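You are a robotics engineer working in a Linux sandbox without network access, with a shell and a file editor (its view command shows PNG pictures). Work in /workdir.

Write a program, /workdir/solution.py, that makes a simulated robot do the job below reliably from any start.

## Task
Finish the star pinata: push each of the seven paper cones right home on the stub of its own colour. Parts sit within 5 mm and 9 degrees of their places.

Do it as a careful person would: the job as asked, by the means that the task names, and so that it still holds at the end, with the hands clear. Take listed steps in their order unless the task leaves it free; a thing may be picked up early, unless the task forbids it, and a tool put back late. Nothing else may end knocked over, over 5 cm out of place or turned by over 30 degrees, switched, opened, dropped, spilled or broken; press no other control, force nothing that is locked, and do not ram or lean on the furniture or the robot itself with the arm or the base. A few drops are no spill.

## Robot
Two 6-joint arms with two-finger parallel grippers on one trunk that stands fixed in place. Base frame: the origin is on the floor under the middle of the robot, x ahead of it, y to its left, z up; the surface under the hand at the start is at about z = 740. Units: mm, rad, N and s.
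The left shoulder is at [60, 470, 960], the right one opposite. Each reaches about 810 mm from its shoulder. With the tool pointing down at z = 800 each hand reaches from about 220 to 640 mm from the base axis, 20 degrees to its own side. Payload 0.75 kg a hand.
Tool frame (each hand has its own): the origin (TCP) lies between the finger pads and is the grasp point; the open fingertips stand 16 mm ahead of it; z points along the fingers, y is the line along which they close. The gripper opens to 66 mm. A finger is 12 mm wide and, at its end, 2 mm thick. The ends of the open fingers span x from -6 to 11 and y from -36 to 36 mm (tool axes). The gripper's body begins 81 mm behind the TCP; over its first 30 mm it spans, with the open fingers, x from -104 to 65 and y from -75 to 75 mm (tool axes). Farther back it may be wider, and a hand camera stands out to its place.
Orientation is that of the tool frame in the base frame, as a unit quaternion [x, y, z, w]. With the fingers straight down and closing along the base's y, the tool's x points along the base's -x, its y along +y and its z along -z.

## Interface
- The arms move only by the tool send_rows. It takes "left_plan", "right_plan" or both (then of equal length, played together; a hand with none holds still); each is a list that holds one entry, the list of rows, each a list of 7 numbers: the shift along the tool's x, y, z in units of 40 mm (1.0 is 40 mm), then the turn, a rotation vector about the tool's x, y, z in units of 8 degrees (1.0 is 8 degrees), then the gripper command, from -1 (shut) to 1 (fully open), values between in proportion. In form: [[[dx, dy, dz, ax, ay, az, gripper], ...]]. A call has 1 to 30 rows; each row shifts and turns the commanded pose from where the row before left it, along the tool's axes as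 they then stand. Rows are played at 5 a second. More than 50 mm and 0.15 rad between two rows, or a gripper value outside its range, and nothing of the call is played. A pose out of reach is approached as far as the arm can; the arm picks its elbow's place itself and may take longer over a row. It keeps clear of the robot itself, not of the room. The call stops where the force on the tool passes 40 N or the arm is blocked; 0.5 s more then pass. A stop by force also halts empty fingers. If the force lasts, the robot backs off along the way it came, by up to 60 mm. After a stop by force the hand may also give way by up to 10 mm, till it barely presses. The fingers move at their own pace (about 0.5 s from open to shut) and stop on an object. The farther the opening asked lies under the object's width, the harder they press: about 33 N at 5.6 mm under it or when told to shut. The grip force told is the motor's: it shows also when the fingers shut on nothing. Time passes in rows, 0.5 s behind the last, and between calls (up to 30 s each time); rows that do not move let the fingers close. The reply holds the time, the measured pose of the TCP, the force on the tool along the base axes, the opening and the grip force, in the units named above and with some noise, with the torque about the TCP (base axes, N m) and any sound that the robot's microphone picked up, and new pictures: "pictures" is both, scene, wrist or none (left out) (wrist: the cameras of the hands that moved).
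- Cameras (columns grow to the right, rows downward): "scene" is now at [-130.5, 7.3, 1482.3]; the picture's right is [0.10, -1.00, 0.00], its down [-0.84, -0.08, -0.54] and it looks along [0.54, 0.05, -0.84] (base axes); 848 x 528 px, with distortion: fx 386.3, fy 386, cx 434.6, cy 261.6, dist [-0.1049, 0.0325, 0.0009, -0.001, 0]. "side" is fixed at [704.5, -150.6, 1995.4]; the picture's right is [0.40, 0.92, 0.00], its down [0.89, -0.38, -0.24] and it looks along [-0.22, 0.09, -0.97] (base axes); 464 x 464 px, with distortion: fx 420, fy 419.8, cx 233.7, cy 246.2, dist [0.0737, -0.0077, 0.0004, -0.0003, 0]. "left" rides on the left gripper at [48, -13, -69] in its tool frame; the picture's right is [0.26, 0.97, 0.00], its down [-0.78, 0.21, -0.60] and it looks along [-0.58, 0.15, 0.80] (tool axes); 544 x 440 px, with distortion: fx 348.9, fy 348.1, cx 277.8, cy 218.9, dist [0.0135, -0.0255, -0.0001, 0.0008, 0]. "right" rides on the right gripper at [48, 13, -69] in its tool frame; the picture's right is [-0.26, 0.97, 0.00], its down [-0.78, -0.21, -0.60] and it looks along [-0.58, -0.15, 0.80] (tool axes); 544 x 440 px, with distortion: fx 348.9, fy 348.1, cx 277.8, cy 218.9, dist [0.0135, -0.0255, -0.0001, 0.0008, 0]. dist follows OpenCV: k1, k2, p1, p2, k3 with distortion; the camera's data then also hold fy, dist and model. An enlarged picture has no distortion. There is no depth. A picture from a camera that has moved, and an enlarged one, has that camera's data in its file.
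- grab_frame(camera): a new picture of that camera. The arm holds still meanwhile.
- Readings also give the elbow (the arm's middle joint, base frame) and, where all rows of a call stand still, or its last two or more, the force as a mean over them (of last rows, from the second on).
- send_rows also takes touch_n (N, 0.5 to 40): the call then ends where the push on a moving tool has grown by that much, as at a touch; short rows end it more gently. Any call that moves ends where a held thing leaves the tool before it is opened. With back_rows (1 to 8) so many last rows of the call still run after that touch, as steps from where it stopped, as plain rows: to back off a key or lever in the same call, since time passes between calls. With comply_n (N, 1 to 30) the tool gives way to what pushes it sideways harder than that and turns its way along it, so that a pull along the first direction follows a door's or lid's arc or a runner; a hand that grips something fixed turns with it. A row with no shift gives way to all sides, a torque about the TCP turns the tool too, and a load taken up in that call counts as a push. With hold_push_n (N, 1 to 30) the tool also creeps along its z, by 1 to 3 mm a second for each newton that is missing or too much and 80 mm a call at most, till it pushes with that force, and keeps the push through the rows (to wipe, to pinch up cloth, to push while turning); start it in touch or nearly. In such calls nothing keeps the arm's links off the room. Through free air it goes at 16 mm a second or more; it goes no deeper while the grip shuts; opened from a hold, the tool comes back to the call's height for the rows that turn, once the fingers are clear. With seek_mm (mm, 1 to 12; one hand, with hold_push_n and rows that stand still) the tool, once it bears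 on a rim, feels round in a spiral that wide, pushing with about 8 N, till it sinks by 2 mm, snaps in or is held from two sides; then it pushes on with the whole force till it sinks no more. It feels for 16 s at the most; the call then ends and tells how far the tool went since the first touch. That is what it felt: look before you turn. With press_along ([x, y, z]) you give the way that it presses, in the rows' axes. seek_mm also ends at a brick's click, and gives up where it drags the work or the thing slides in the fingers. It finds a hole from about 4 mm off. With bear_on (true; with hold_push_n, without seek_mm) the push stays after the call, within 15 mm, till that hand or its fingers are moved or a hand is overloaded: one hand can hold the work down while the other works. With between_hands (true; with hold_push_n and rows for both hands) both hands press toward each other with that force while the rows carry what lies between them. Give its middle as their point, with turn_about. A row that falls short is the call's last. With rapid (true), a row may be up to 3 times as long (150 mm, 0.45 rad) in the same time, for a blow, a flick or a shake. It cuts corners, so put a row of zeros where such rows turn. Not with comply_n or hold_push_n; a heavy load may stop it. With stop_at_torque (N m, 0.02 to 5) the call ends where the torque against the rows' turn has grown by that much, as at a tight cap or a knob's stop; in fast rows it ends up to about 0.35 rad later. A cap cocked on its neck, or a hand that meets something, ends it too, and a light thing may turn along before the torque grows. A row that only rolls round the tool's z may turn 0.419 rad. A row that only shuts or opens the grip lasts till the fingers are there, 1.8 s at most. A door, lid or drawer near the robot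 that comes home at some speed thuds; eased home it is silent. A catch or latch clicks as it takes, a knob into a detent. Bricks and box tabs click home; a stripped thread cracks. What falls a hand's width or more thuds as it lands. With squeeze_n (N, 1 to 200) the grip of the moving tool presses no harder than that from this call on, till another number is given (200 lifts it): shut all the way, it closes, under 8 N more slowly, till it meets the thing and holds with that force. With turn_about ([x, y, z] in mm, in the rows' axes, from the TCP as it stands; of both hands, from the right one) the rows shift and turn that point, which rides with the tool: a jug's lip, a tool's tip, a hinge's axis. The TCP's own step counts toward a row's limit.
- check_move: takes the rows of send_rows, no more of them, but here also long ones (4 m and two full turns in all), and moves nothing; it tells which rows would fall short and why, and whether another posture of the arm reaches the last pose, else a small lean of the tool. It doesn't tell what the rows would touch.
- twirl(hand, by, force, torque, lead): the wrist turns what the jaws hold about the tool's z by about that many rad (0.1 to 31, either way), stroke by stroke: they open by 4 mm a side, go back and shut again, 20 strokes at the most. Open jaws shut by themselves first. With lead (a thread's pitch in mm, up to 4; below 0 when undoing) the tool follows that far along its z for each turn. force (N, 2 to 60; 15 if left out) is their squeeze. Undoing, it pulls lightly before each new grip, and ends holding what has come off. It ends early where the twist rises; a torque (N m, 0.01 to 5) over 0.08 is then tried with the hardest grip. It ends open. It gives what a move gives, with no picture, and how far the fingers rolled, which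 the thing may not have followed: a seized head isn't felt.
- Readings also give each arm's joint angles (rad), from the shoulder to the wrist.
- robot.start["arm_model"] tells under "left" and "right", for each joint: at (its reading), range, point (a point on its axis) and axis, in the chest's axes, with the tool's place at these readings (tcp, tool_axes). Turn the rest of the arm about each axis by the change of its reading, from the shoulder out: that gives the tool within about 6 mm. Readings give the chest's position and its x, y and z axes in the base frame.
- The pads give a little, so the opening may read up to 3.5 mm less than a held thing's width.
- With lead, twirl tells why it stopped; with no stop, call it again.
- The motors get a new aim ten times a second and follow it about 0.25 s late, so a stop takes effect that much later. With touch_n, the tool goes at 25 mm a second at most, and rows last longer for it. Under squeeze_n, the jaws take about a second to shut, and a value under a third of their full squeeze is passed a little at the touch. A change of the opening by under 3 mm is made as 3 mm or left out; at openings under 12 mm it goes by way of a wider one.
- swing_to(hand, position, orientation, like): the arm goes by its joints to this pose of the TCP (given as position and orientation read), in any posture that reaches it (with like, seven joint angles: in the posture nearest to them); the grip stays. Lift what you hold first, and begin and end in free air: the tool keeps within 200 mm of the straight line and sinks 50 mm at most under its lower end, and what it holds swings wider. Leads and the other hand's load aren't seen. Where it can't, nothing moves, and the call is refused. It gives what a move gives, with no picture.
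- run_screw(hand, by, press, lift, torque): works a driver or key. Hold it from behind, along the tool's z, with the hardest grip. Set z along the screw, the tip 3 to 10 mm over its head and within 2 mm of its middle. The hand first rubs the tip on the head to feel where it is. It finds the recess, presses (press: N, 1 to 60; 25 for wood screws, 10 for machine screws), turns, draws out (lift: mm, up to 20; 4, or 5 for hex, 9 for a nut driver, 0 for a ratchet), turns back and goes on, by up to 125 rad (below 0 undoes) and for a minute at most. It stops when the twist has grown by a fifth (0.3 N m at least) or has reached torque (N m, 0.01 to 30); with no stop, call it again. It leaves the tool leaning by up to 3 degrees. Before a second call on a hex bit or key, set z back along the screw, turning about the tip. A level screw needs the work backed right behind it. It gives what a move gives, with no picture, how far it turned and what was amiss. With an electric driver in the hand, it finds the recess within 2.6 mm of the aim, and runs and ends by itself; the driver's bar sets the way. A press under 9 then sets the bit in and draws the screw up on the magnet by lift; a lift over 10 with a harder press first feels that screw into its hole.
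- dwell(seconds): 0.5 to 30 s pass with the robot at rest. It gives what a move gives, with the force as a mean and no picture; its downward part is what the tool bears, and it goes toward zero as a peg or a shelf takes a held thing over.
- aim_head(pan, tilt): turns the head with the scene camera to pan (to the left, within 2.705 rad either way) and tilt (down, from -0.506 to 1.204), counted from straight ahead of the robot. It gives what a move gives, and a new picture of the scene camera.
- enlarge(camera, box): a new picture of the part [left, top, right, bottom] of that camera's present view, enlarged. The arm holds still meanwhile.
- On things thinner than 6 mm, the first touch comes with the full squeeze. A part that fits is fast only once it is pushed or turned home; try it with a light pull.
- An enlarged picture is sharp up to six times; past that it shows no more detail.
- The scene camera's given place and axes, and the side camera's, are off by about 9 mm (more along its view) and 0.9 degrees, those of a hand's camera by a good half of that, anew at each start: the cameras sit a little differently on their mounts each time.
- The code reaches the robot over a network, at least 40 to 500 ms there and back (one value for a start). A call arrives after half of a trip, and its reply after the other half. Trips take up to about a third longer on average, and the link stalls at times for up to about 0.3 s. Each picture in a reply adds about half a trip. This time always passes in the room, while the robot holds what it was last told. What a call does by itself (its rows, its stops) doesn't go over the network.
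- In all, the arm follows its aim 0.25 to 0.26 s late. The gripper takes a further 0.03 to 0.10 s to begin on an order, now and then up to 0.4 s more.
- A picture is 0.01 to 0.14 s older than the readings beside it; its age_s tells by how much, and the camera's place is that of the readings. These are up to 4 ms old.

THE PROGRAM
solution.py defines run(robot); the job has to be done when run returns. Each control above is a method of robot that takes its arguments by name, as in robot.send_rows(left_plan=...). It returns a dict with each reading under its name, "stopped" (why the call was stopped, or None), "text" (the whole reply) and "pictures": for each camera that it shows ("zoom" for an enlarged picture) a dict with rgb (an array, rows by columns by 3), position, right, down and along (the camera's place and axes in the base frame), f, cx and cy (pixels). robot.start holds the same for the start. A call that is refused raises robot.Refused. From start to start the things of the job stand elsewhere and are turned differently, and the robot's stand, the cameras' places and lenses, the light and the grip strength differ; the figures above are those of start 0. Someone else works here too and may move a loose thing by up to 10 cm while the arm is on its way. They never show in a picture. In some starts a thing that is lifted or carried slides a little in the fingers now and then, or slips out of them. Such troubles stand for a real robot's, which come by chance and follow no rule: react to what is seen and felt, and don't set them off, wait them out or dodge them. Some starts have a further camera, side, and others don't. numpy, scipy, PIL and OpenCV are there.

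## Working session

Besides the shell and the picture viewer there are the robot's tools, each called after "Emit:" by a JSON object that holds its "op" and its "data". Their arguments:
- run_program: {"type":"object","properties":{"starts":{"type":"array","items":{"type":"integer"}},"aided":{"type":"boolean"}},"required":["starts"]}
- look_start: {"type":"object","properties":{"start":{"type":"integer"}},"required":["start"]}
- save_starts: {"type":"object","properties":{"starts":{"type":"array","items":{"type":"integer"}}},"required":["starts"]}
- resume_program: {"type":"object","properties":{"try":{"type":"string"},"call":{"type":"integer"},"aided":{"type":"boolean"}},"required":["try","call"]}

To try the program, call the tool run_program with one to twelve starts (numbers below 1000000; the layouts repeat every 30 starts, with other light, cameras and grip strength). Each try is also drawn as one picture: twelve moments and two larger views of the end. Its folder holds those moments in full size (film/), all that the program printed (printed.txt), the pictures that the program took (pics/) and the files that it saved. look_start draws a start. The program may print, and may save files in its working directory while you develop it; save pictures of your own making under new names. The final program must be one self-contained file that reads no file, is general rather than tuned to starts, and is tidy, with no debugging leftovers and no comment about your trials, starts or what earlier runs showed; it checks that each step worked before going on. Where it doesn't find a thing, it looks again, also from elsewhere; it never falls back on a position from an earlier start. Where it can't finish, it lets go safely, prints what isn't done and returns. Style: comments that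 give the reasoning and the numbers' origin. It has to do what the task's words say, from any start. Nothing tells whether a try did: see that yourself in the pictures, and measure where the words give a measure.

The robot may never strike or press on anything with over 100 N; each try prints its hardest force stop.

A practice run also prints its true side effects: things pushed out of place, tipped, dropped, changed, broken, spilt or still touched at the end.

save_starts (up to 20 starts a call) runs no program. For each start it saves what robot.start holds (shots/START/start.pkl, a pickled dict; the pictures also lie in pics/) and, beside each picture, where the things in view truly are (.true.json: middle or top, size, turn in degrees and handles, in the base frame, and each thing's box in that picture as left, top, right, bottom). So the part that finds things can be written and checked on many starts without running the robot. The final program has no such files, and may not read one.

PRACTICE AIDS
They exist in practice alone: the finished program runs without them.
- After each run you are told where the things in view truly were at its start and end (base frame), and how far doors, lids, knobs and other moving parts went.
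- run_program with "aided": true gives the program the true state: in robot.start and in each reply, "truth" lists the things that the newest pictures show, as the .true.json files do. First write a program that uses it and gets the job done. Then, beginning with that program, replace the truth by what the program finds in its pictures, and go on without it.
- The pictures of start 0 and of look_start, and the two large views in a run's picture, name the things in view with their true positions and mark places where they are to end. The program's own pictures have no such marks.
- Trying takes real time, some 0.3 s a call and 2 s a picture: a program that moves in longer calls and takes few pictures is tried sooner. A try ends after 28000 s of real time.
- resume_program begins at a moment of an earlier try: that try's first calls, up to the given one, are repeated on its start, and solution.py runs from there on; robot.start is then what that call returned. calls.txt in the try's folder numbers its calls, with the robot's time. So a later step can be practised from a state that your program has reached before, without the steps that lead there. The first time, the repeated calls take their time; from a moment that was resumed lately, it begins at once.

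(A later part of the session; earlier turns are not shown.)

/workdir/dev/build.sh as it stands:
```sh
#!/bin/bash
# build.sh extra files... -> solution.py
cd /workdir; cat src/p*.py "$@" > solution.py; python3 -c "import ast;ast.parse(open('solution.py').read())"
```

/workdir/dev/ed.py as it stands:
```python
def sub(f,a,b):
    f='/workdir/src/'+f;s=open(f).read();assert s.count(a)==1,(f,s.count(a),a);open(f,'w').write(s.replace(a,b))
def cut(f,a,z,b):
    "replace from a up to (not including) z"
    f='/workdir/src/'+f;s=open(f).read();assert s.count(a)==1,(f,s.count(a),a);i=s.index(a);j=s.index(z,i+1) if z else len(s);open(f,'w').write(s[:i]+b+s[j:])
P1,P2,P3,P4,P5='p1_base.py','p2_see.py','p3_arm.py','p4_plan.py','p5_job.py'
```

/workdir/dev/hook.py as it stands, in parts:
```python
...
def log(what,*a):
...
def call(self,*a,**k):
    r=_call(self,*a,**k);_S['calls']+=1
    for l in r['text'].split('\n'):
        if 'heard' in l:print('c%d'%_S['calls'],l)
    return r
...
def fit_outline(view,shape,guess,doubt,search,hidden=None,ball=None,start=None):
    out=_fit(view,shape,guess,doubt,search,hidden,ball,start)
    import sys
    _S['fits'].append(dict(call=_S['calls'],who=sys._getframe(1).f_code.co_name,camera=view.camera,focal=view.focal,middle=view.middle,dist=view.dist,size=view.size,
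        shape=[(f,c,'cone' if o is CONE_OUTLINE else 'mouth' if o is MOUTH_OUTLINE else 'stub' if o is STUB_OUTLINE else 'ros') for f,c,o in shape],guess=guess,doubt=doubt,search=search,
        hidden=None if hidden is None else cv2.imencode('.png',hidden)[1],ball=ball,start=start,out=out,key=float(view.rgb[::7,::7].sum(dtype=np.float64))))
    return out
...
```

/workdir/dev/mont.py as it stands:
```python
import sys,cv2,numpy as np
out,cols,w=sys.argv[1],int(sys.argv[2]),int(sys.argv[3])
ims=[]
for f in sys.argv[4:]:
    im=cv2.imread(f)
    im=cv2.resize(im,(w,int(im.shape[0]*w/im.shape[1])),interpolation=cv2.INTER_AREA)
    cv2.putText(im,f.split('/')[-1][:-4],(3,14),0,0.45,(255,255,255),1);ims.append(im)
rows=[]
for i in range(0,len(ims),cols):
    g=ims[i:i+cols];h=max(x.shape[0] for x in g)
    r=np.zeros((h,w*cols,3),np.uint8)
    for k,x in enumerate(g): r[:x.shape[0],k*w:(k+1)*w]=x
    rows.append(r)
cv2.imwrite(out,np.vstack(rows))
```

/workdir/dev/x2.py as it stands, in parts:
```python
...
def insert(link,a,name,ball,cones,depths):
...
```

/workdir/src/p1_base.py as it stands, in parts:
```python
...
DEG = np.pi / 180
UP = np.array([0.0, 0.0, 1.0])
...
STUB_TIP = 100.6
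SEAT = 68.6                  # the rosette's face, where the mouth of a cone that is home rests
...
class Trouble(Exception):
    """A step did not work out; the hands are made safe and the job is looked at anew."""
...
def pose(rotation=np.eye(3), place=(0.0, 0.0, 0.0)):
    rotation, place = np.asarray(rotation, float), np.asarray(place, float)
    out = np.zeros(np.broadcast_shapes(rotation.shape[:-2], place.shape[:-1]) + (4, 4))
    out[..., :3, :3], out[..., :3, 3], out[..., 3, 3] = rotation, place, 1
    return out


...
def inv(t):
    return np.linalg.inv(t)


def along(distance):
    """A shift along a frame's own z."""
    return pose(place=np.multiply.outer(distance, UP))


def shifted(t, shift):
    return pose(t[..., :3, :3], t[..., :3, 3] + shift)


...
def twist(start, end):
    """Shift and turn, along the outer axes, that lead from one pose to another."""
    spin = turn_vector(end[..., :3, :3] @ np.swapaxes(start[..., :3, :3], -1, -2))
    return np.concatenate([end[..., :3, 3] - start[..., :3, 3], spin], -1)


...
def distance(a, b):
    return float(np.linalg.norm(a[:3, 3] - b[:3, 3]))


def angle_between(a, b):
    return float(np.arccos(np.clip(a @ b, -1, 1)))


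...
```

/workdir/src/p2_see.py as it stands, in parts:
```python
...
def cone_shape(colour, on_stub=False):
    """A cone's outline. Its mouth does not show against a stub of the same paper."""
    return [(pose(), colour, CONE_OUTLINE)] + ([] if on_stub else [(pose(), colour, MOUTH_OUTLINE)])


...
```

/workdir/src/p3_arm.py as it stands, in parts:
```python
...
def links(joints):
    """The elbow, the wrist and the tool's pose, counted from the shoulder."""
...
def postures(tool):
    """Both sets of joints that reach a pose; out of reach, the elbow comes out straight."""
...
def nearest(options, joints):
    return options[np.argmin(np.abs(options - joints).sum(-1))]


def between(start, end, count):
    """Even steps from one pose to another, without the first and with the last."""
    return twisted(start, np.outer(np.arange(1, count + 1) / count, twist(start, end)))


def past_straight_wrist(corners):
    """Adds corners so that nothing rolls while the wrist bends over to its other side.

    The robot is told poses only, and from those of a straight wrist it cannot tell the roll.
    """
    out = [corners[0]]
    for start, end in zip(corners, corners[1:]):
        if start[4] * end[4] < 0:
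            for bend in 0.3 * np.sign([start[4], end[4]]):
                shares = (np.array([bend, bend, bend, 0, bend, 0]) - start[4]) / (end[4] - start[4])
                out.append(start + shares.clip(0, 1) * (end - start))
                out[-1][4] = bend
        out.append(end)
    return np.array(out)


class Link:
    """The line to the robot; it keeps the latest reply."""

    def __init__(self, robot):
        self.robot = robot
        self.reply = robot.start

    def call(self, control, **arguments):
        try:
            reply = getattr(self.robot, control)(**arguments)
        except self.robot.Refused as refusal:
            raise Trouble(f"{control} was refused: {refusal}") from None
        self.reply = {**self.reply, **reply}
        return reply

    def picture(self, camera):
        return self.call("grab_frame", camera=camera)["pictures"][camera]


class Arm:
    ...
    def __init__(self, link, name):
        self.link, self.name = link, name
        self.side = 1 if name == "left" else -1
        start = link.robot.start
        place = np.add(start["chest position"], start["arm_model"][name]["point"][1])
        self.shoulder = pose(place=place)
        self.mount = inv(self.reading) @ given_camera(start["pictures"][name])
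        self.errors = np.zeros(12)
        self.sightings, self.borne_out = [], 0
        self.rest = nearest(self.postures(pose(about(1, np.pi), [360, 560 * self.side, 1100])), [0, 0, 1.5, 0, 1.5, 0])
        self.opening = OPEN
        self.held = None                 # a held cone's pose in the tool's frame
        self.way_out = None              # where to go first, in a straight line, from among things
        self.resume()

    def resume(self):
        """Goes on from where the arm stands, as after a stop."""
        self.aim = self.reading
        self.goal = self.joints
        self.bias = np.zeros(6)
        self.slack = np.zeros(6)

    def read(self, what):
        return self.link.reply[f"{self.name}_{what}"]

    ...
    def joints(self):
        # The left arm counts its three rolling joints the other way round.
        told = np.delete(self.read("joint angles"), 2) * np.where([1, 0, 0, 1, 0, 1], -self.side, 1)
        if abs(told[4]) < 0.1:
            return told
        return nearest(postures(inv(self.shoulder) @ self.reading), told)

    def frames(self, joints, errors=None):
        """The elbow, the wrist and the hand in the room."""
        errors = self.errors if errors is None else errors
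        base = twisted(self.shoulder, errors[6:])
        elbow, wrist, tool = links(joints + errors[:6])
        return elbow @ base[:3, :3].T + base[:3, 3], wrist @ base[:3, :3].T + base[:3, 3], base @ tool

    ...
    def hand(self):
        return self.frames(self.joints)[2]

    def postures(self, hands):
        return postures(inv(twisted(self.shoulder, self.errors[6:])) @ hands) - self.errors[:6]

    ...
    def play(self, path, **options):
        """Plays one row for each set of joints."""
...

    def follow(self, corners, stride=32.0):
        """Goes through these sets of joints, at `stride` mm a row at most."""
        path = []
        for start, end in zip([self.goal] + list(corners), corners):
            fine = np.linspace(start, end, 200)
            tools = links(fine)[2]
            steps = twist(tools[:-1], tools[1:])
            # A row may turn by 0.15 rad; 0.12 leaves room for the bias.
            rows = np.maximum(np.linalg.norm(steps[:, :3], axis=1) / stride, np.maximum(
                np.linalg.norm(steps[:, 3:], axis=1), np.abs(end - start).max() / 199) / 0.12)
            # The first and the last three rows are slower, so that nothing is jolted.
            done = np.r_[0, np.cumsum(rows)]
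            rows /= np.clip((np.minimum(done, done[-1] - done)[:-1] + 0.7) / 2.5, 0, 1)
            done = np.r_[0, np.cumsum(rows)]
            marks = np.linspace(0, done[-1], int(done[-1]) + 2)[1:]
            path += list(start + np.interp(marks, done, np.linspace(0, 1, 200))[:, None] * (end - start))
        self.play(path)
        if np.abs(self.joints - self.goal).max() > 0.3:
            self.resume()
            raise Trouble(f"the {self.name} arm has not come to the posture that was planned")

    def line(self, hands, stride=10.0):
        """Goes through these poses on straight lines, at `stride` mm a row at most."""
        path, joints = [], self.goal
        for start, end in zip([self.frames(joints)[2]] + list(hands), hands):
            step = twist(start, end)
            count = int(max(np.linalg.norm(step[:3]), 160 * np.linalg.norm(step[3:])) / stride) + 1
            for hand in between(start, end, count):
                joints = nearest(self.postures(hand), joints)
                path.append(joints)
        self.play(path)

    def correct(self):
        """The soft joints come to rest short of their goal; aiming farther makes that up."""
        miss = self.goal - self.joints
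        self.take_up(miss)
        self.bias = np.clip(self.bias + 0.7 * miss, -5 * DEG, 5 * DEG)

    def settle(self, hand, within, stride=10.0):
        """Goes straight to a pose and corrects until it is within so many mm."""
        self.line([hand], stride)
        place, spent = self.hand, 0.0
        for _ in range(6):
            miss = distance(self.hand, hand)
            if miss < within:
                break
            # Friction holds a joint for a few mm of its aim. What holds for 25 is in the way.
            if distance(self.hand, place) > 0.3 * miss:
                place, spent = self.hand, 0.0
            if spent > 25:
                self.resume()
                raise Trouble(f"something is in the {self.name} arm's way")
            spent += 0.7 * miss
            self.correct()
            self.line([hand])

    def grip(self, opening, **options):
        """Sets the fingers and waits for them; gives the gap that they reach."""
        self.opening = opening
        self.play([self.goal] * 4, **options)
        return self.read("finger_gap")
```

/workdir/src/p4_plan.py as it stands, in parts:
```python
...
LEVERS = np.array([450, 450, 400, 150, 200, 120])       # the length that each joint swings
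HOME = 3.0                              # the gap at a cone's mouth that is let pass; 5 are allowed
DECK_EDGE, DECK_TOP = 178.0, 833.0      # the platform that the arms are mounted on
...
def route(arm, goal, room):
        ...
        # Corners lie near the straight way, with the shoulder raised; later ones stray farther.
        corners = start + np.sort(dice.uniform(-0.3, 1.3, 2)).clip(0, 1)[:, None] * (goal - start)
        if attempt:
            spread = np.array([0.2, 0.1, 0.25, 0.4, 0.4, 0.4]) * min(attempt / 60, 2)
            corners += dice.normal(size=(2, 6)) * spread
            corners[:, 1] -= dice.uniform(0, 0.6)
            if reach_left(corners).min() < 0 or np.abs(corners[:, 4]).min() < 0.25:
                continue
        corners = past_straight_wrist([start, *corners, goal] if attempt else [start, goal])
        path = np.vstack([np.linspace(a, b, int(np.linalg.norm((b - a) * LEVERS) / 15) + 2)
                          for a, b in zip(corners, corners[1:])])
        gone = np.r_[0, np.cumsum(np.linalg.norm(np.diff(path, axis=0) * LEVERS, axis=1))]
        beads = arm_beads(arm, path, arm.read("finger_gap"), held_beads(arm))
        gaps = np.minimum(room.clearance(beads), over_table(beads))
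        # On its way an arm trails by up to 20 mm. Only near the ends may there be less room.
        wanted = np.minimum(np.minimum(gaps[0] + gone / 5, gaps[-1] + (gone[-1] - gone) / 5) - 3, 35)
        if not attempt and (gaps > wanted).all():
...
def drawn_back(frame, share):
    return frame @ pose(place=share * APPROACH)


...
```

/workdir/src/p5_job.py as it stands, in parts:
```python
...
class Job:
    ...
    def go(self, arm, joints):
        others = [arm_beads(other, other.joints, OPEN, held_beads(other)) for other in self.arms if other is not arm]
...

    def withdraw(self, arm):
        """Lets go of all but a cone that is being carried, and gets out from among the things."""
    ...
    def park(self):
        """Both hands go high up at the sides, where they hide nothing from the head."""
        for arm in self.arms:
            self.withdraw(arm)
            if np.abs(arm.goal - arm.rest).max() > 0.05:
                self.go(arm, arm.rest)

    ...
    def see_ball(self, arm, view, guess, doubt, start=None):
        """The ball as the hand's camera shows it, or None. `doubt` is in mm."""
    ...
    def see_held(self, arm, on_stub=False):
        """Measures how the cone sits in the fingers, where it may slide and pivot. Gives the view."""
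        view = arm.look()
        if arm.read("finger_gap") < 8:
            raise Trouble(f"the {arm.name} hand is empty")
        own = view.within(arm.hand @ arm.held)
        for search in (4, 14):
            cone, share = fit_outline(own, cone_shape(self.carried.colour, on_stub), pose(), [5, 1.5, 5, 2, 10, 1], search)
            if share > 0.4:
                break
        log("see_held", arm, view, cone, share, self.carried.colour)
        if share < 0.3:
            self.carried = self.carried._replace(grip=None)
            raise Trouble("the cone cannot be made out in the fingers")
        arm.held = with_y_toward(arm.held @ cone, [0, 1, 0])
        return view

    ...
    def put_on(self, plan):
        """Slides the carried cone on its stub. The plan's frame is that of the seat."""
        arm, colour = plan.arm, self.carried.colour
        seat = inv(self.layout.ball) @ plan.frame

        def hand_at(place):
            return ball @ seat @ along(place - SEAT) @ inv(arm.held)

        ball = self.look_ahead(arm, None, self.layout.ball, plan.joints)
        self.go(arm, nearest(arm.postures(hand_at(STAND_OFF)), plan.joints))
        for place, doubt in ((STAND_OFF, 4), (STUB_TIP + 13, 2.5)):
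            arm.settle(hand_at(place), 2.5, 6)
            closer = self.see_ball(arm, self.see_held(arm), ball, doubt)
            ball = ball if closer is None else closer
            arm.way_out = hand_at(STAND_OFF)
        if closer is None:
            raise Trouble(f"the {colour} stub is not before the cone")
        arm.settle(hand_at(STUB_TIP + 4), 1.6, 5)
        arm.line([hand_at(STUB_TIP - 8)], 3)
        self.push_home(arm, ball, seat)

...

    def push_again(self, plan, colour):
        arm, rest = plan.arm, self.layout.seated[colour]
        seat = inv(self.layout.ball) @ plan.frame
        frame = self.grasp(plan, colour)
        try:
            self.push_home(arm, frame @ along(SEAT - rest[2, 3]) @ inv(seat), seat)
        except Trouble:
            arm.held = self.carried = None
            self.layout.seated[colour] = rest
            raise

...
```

```bash
cd /workdir && cat runs/018_start7/printed.txt | cut -c1-200
```

```text
rest [16.7 -8.4 91.8 -0.  96.6 16.7]
corner [ -3.5  -3.2 103.1  38.3  17.2 -14.4] [ -3.2  -2.6 103.1  36.6  17.3 -13.4] 12.0
   x [ -4.9  -2.8 103.9  38.3  11.5 -14.4] [ -4.6  -2.4 104.   34.9  11.5 -11.6] 12.8
   x [ -6.4  -2.4 104.7  38.3   5.7 -14.4] [ -6.1  -2.  104.9  32.3   5.7  -8.8] 13.5
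   x [ -7.9  -2.  105.6  38.3   0.  -14.4] [ -7.9  -1.7 105.7  33.3   0.3  -9.7] 14.3
   x [ -9.3  -1.7 106.4  38.3  -5.7 -14.4] [ -9.4  -1.4 106.7  38.2  -5.7 -15. ] 15.2
   x [-10.8  -1.3 107.2  38.3 -11.5 -14.4] [-10.6  -1.2 107.6  39.6 -11.3 -15.8] 16.2
   x [-12.2  -0.9 108.   38.3 -17.2 -14.4] [-12.3  -1.  108.3  39.2 -16.8 -15.6] 17.0
corner [-12.2  -0.9 108.   38.3 -17.2 -14.4] [-12.3  -1.  108.3  39.2 -16.8 -15.6] 17.0
corner [-15.8   0.  110.   50.7 -31.2 -24.4] [-15.6   0.1 110.4  51.  -31.3 -25. ] 18.9

corner [-12.2  -0.9 108.   38.3 -17.2 -14.4] [-12.2  -0.6 108.4  39.1 -17.2 -15.3] 20.6
   x [-10.8  -1.3 107.2  38.3 -11.5 -14.4] [-10.7  -0.9 107.7  38.  -11.5 -14.3] 21.4
   x [ -9.3  -1.7 106.4  38.3  -5.7 -14.4] [ -9.2  -1.1 106.9  38.4  -6.  -15.1] 22.3
   x [ -7.9  -2.  105.6  38.3   0.  -14.4] [ -7.7  -1.5 106.1  38.4  -0.2 -14.9] 23.1
   x [ -6.4  -2.4 104.7  38.3   5.7 -14.4] [ -6.1  -1.9 105.4  37.    5.4 -13.3] 23.9
   x [ -4.9  -2.8 103.9  38.3  11.5 -14.4] [ -4.7  -2.3 104.5  36.   11.1 -12.3] 24.6
   x [ -3.5  -3.2 103.1  38.3  17.2 -14.4] [ -3.2  -2.7 103.7  36.4  16.9 -13. ] 25.4
corner [ -3.5  -3.2 103.1  38.3  17.2 -14.4] [ -3.2  -2.7 103.7  36.4  16.9 -13. ] 25.4
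corner [16.7 -8.4 91.8 -0.  96.6 16.7] [17.3 -8.  92.1 -0.8 96.4 17.2] 29.0

corner [-30.8  -9.5 104.  108.6  17.2  -4. ] [-30.4  -9.4 104.4 109.3  16.6  -5.2] 34.6
send_rows was refused: row 1 steps farther than a row can; nothing moved
corner [-51.4  -9.9 109.3 108.6 -17.2  -4. ] [-30.4  -9.4 104.4 109.3  16.6  -5.2] 34.6
send_rows was refused: row 1 steps farther than a row can; nothing moved
corner [-54.  -10.  110.  132.9 -21.6  -8.6] [-30.4  -9.4 104.4 109.3  16.6  -5.2] 34.6

corner [16.7 -8.4 91.8 -0.  96.6 16.7] [17.5 -7.8 92.1 -1.  96.5 17.6] 40.3

corner [ -7.4  -3.3 108.9 -28.1  17.2  15.4] [ -7.   -3.1 109.4 -30.6  17.6  17.2] 43.9
   x [ -9.2  -2.9 110.2 -28.1  11.5  15.4] [ -8.7  -2.8 110.7 -32.9  12.   19.7] 44.6
   x [-10.9  -2.6 111.4 -28.1   5.7  15.4] [-10.5  -2.4 111.8 -35.4   6.3  22.1] 45.5
   x [-12.7  -2.2 112.7 -28.1   0.   15.4] [-12.5  -2.1 112.9 -40.1   0.7  26.6] 46.3
   x [-14.4  -1.8 113.9 -28.1  -5.7  15.4] [-14.3  -1.7 114.  -28.5  -4.9  14.9] 47.3
   x [-16.1  -1.4 115.1 -28.1 -11.5  15.4] [-16.1  -1.3 115.2 -29.7 -10.9  16. ] 48.1
   x [-17.9  -1.1 116.4 -28.1 -17.2  15.4] [-17.8  -1.  116.2 -29.4 -16.   15.7] 49.0
corner [-17.9  -1.1 116.4 -28.1 -17.2  15.4] [-17.8  -1.  116.2 -29.4 -16.   15.7] 49.0
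corner [-23.   0. 120. -38. -34.  15.] [-22.7  -0.1 120.3 -38.1 -33.3  14.3] 50.9

corner [-17.9  -1.1 116.4 -28.1 -17.2  15.4] [-17.8  -1.  116.9 -28.  -16.9  14.7] 52.7
   x [-16.1  -1.4 115.1 -28.1 -11.5  15.4] [-16.   -1.2 115.5 -29.1 -10.8  16.3] 53.5
   x [-14.4  -1.8 113.9 -28.1  -5.7  15.4] [-14.4  -1.6 114.2 -28.7  -5.   16.1] 54.6
   x [-12.7  -2.2 112.7 -28.1   0.   15.4] [-12.6  -1.9 113.2 -29.5   0.2  16.3] 55.4
   x [-10.9  -2.6 111.4 -28.1   5.7  15.4] [-10.9  -2.4 111.9 -27.6   5.9  14.7] 56.3
   x [ -9.2  -2.9 110.2 -28.1  11.5  15.4] [ -8.9  -2.8 110.9 -30.3  11.6  17.3] 57.3
   x [ -7.4  -3.3 108.9 -28.1  17.2  15.4] [ -7.3  -3.2 109.7 -29.1  17.2  16.2] 58.1
corner [ -7.4  -3.3 108.9 -28.1  17.2  15.4] [ -7.3  -3.2 109.7 -29.1  17.2  16.2] 58.1
corner [16.7 -8.4 91.8 -0.  96.6 16.7] [17.4 -8.1 92.2 -0.9 96.8 17.3] 61.6

the left arm has not come to the posture that was planned
whole [-15.8   0.  110.   50.7 -31.2 -24.4] [ -7.7  -2.1 106.1  29.6   0.5  -6.2] 66.5
whole [16.7 -8.4 91.8 -0.  96.6 16.7] [16.7 -8.  92.4 -0.2 96.1 17.1] 70.6
whole [-54.  -10.  110.  132.9 -21.6  -8.6] [-54.5  -9.7 110.7 133.1 -21.3  -8.2] 80.9
whole [16.7 -8.4 91.8 -0.  96.6 16.7] [16.7 -7.6 92.  -0.2 96.6 17.1] 91.3
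time: 94.6
left_position: [544.4, 251.5, 1155.9]
left_orientation: [0.361, 0.606, -0.101, 0.701]
left_wrist_force: [-0.5, -0.2, 1.9]
left_ft_torque: [0.03, 0.09, 0.12]
left_finger_gap: 66.1
left_grasp
swing [-15.8   0.  110.   50.7 -31.2 -24.4] [-15.7   0.3 110.1  50.6 -30.7 -23.8] 94.6
time: 97.8
left_position: [360.9, 560.0, 1090.0]
left_orientation: [0.002, 1.0, -0.004, -0.015]
left_wrist_force: [0.5, -0.2, -1.2]
left_ft_torque: [0.08, -0.16, 0.04]
left_finger_gap: 66.1
left_grasp
swing [16.7 -8.4 91.8 -0.  96.6 16.7] [16.6 -7.2 92.6  0.1 96.5 16.8] 97.8
time: 101.2
left_position: [296.8, 53.3, 1129.2]
left_orientation: [0.837, -0.075, 0.22, 0.495]
left_wrist_force: [0.5, -0.1, 1.0]
left_ft_torque: [-0.08, -0.06, 0.09]
left_finger_gap: 66.1
left_grasp
swing [-54.  -10.  110.  132.9 -21.6  -8.6] [-53.9  -9.8 110.2 132.7 -21.6  -8.3] 101.2
time: 104.7
left_position: [359.3, 559.6, 1094.9]
left_orientation: [0.002, 1.0, 0.0, -0.008]
left_wrist_force: [-4.3, -0.9, -3.6]
left_ft_torque: [0.07, -0.12, -0.03]
left_finger_gap: 66.1
left_grasp
swing [16.7 -8.4 91.8 -0.  96.6 16.7] [16.5 -8.1 92.6  0.3 96.4 16.7] 104.7
```

```bash
cd /workdir && grep -E "^c3[0-4][0-9] " runs/017_start2/printed.txt | cut -c1-170; python3 dev/mont.py /tmp/m.jpg 4 480 $(ls runs/017_start2/v3[23]*.jpg | tail -12)
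```

```text
c302 t523 ball 0.8250728862973761
c304 t523 SURVEY ball [384.8  -0.5] -34.9 loose bl(397,278) re(468,289) seated ye[-0.   0.5  1.8][3.8 0.5] gr[-0.   0.6  2. ][4.8 0.7] or[0.  0.3 2.8][4.4 0. ] pi[ 0.2 -0
c305 t523 plan blue left 19 [-55.7  21.2 145.5 -70.5 -41.8  16.1]
c308 t539 see_cone blue 0.95 [-3.4  7.4  0.3] [ 1.2 -0.  -0. ]
c312 t548 see_cone blue 1.00 [ 2.2 -3.1  1.3] [-0.4 -0.8 -0. ]
c314 t551 see_cone blue 1.00 [-0.4 -0.6 -0.2] [-0.1 -0.1 -0. ]
c318 t560 see_held blue 1.00 [-2.6  0.5 -0.5] [-0.6  0.3  0. ] gap 41.7
c321 t571 see_held blue 0.73 [-2.5  0.6 -0.6] [-0.8  0.5  0. ] gap 41.7
c321 t571 see_ball 0.78 [-1.1 -3.3  2.7] [-1.  -0.   0.6]
c325 t579 see_held blue 0.99 [-2.6  0.4 -0.5] [-0.7  0.4  0. ] gap 41.7
c325 t579 see_ball 0.78 [ 0.9  1.3 -2.9] [-0.   0.1 -0.1]
c328 t583 see_held blue 0.94 [-2.4  0.5 -0.5] [-0.7  0.3  0. ] gap 41.7
c328 t583 see_ball 0.63 [-0.5  0.4 -0.1] [ 0.1 -0.1 -0.3]
c335 t591 see_held blue 1.00 [-2.5  0.5 -0.5] [-0.8  0.5  0. ] gap 41.7
c335 t591 see_ball 0.56 [-0.3 -0.  -0.3] [-0.   0.  -0.1]
c335 t591 push blue [-0.4  2.3 28. ] [-0.4  0.6] lag [-2.9 -3.5  0.3] F [10.8, -5.4, -2.2] true [ 1.3  2.6 27.6] 69
c337 t595 see_held blue 1.00 [-1.2  0.1 -0.2] [ -1.4 -13.2   0.1] gap 42.1
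c337 t595 see_ball 0.73 [-1.2  0.9 -0.1] [-0.  -0.   0.2]
c337 t595 push blue [ 1.3  0.2 18.8] [-15.5   2.1] lag [-19.  -12.4  -8.5] F [11.4, -3.5, 1.7] true [-6.5 14.4 16.4] 61
c339 t598 see_held blue 0.42 [-3.6  0.2 -2.8] [ 0.1 -4.3 -0.1] gap 42.1
c339 t598 see_ball 0.90 [-3.5 -0.1 -0. ] [-0.  -0.1  0.4]
c339 t598 push blue [ 1.4 -0.4 -2.6] [-6.4 -0. ] lag [-18.7 -11.6  -8.8] F [9.8, -2.3, 1.6] true [ 0.3 -0.9  1. ] 68
c345 t608 ball 0.8214285714285714
c346 t608 SURVEY ball [379.3  -1.3] -32.9 loose re(468,290) seated ye[-0.   0.4  1.7][4.  0.6] gr[0.  0.6 2. ][4.8 0.7] or[0.1 0.3 2.8][ 4.3 -0.1] pi[ 0.1 -0.5  2.9][2.8 
c347 t608 plan red left 26 [ -5.4  23.8 136.8  59.1 -36.1 -23.3]
c349 t619 see_cone red 0.98 [-2.7 -4.7  1. ] [-1.5 -0.6  0. ]
```

View /tmp/m.jpg

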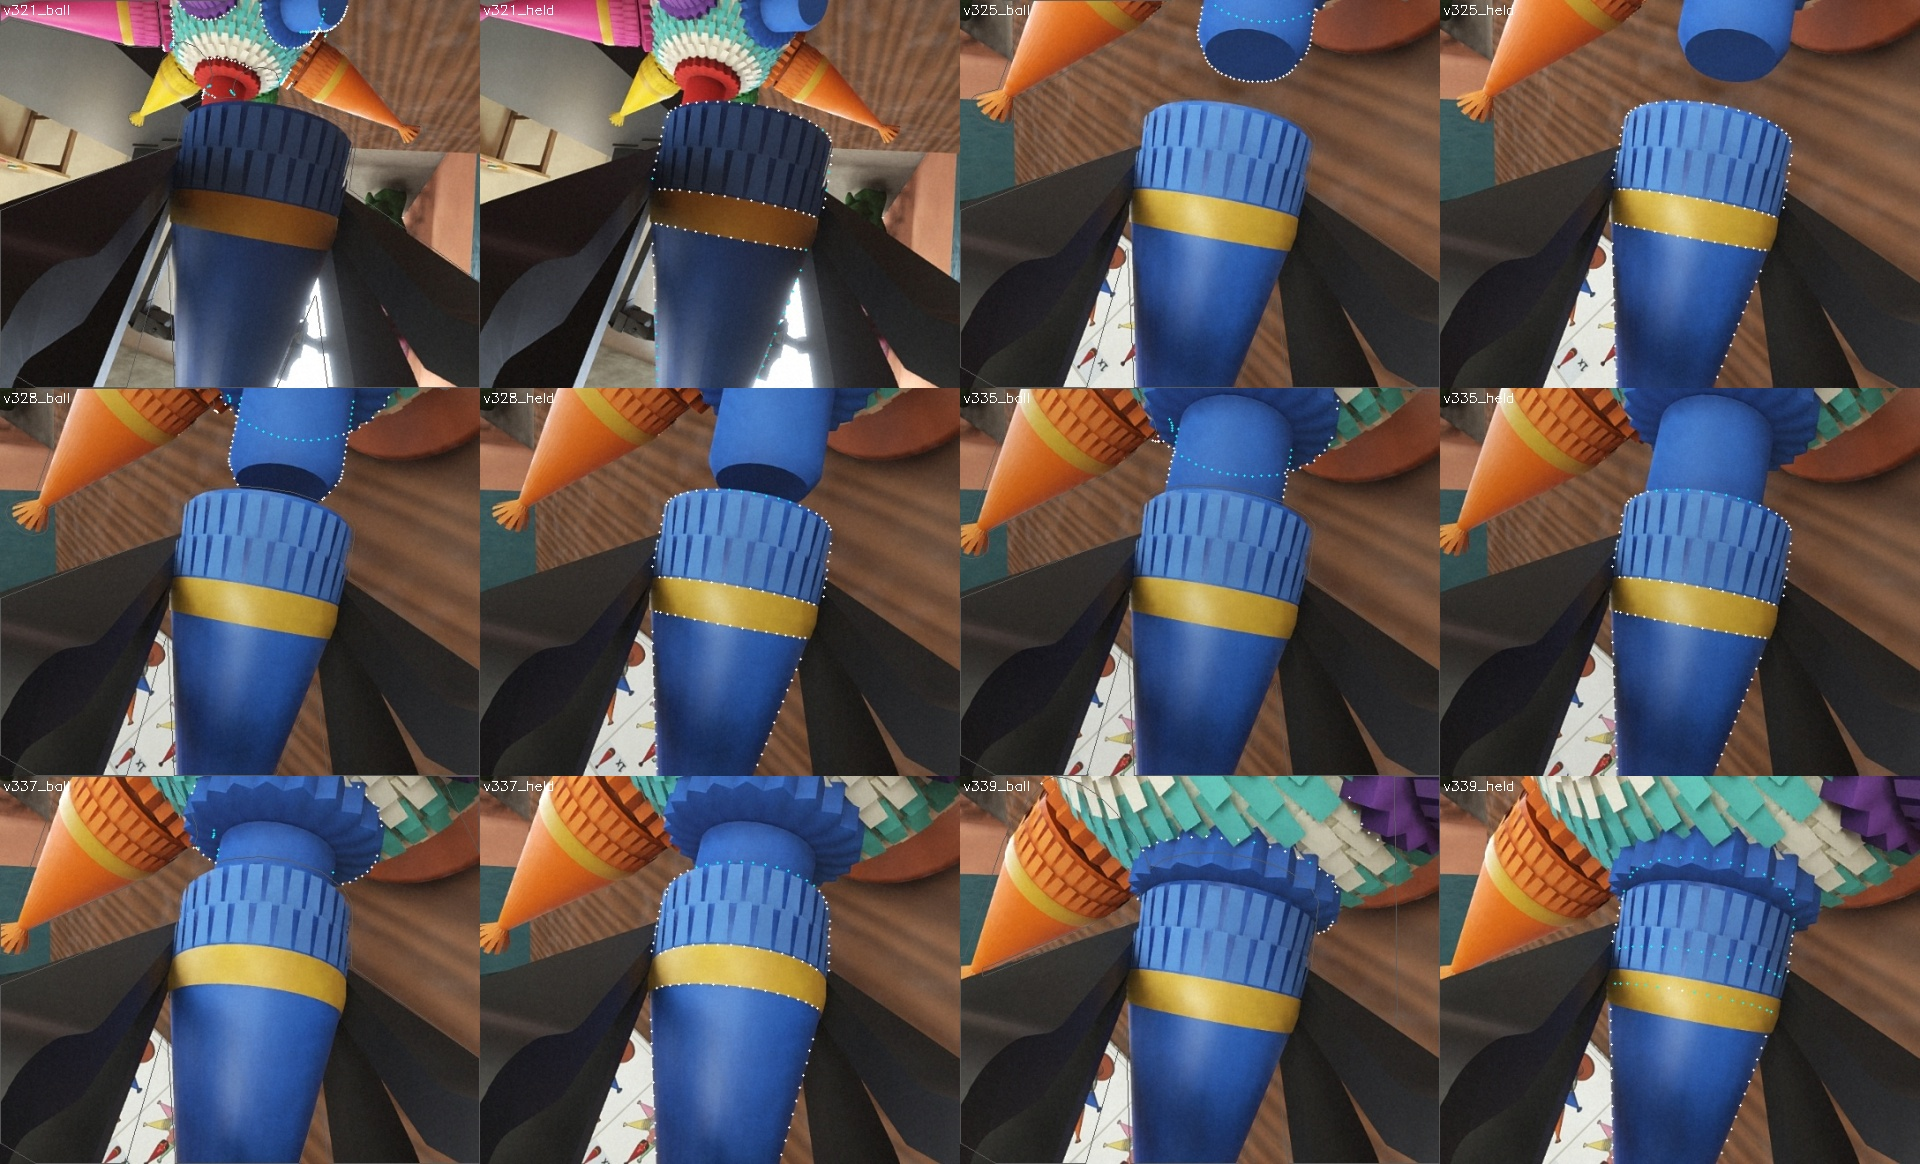

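```bash
cd /workdir && cat > /tmp/e.py <<'E'
exec(open('/workdir/dev/ed.py').read())
cut(P3,"def past_straight_wrist(","class Link:","")
sub(P4,"corners = past_straight_wrist([start, *corners, goal] if attempt else [start, goal])","corners = np.array([start, *corners, goal] if attempt else [start, goal])")
cut(P3,"    def follow(self","    def line(self",'''    def swing(self, joints):
        """Has the robot itself turn the joints to these angles."""
        self.aim, self.goal = self.shoulder @ links(joints + self.bias)[2], joints
        try:
            reply = self.link.call(
                "swing_to", hand=self.name, position=self.aim[:3, 3].tolist(),
                orientation=Rotation.from_matrix(self.aim[:3, :3]).as_quat().tolist(),
                like=np.insert(joints * self.signs, 2, 0).tolist())
            if reply["stopped"]:
                raise Trouble(f"the {self.name} arm was stopped: {reply['stopped']}")
        except Trouble:
            self.resume()
            raise

    def follow(self, corners):
        """Goes through these sets of joints."""
        path = []
        for start, end in zip([self.goal] + list(corners), corners):
            if start[4] * end[4] < 0:
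                # Rows are poses, and those of a straight wrist do not tell how the forearm is
                # rolled. So the wrist is swung over, from 0.3 rad on one side to 0.3 on the other.
                shares = (np.abs(start[4]) + np.array([-0.3, 0.3])) / np.abs(end[4] - start[4])
                before, after = start + shares.clip(0, 1)[:, None] * (end - start)
                self.play(path + eased_steps(start, before))
                self.swing(after)
                path, start = [], after
            path += eased_steps(start, end)
        self.play(path)
        if np.abs(self.joints - self.goal).max() > 0.3:
            self.resume()
            raise Trouble(f"the {self.name} arm has not come to the posture that was planned")

''')
sub(P3,"class Link:",'''def eased_steps(start, end):
    """Rows' worth of joints from one set to another, slower at both ends so that nothing is jolted."""
    if np.allclose(start, end):
        return []
    shares = np.linspace(0, 1, 200)
    tools = links(start + shares[:, None] * (end - start))[2]
    steps = twist(tools[:-1], tools[1:])
    # A row may move by 50 mm and 0.15 rad; 32 and 0.12 leave room for the bias.
    turns = np.maximum(np.linalg.norm(steps[:, 3:], axis=1), np.abs(end - start).max() / len(steps))
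    rows = np.maximum(np.linalg.norm(steps[:, :3], axis=1) / 32, turns / 0.12)
    done = np.cumsum(rows) - rows
    rows /= np.clip((np.minimum(done, rows.sum() - done) + 0.7) / 2.5, 0, 1)
    done = np.r_[0, np.cumsum(rows)]
    marks = np.linspace(0, done[-1], int(done[-1]) + 2)[1:]
    return list(start + np.interp(marks, done, shares)[:, None] * (end - start))


class Link:''')
sub(P3,'''        # The left arm counts its three rolling joints the other way round.
        told = np.delete(self.read("joint angles"), 2) * np.where([1, 0, 0, 1, 0, 1], -self.side, 1)
''','''        told = np.delete(self.read("joint angles"), 2) * self.signs
''')
sub(P3,'''        start = link.robot.start
''','''        # The left arm counts its three rolling joints the other way round.
        self.signs = np.where([1, 0, 0, 1, 0, 1], -self.side, 1)
        start = link.robot.start
''')
sub(P3,'''    def correct(self):
        """The soft joints come to rest short of their goal; aiming farther makes that up."""
        miss = self.goal - self.joints
''','''    def correct(self, wanted):
        """The soft joints come to rest short of where they are wanted; aiming farther makes that up."""
        miss = wanted - self.joints
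''')
sub(P3,"            self.correct()\n","            self.correct(self.goal)\n")
sub(P3,"    def grip(self",'''    def creep(self, hand, way, give):
        """Goes to a pose in steps of 4 mm, each steered back to the line along the given way.

        Stops where the hand is held back by more than `give` mm, and tells whether it was.
        """
        start = self.frames(self.goal)[2]
        for aim in between(start, hand, int(distance(start, hand) / 4) + 1):
            self.line([aim], 3)
            lag = (aim - self.hand)[:3, 3] @ way
            if lag > give:
                return True
            level = shifted(hand, ((self.hand - hand)[:3, 3] @ way) * way)
            self.correct(nearest(self.postures(level), self.goal))
        return False

    def grip(self''')
sub(P4,"HOME = 3.0                              # the gap at a cone's mouth that is let pass; 5 are allowed",
"""# The gap at a cone's mouth that the head lets pass. A side cone that is home sinks by 4 degrees
# about the lower edge of its mouth, which leaves 1.7 mm; the head's measure is good to 2 mm.
HOME = 4.2""")
cut(P5,"        for search in (4, 14):\n            cone, share = fit_outline(own","        log(\"see_held\"",'''        shape = cone_shape(self.carried.colour, on_stub)
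        cone, share = max((fit_outline(own, shape, pose(), [5, 1.5, 5, 2, 10, 1], search) for search in (4, 8, 16)),
                          key=lambda fit: fit[1])
''')
cut(P5,"        arm.settle(hand_at(STUB_TIP + 4), 1.6, 5)","    def push_again(",'''        arm.creep(hand_at(STUB_TIP - 5), -(ball @ seat)[:3, 2], 7)
        self.push_home(arm, ball, seat)

    def push_home(self, arm, ball, seat):
        """Pushes the carried cone along its stub until it is seen on the rosette, and lets go.

        A cone slides on with hardly any force and the ball gives way to some 7 N. The arm yields
        by 1.3 mm for each newton, so a push is aimed only a few mm beyond the seat.
        """
        colour = self.carried.colour
        for beyond in (3, 5.5, 8, None):
            closer = self.see_ball(arm, self.see_held(arm, True), ball, 2)
            ball = ball if closer is None else closer
            frame = ball @ seat
            cone = inv(frame) @ arm.hand @ arm.held
            log("push", arm, colour, cone)
            gap, askew = cone[2, 3], angle_between(cone[:3, 2], UP)
            if askew > 9 * DEG or np.linalg.norm(cone[:2, 3]) > 5 or beyond is None and gap > 3:
                raise Trouble(f"the {colour} cone has caught on its stub")
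            if gap < 1.3 or beyond is None:
                break
            place = arm.hand[:3, 3] - frame[:3, :3] @ (cone[:3, 3] + beyond * UP)
            arm.creep(pose(arm.frames(arm.goal)[2][:3, :3], place), -frame[:3, 2], 4 + beyond)
        arm.way_out = drawn_back(frame, 1) @ inv(arm.held)
        arm.held = self.carried = None
        self.layout.seated[colour] = along(SEAT)
        self.withdraw(arm)

''')
sub(P5,'''        for arm in self.arms:
            pictures = [self.link''','''        for arm in self.arms:
            arm.swing(arm.rest)      # from here on the robot's aim is known exactly
            pictures = [self.link''')
E
python3 /tmp/e.py && dev/build.sh dev/hook.py
```

```text
(no output)
```

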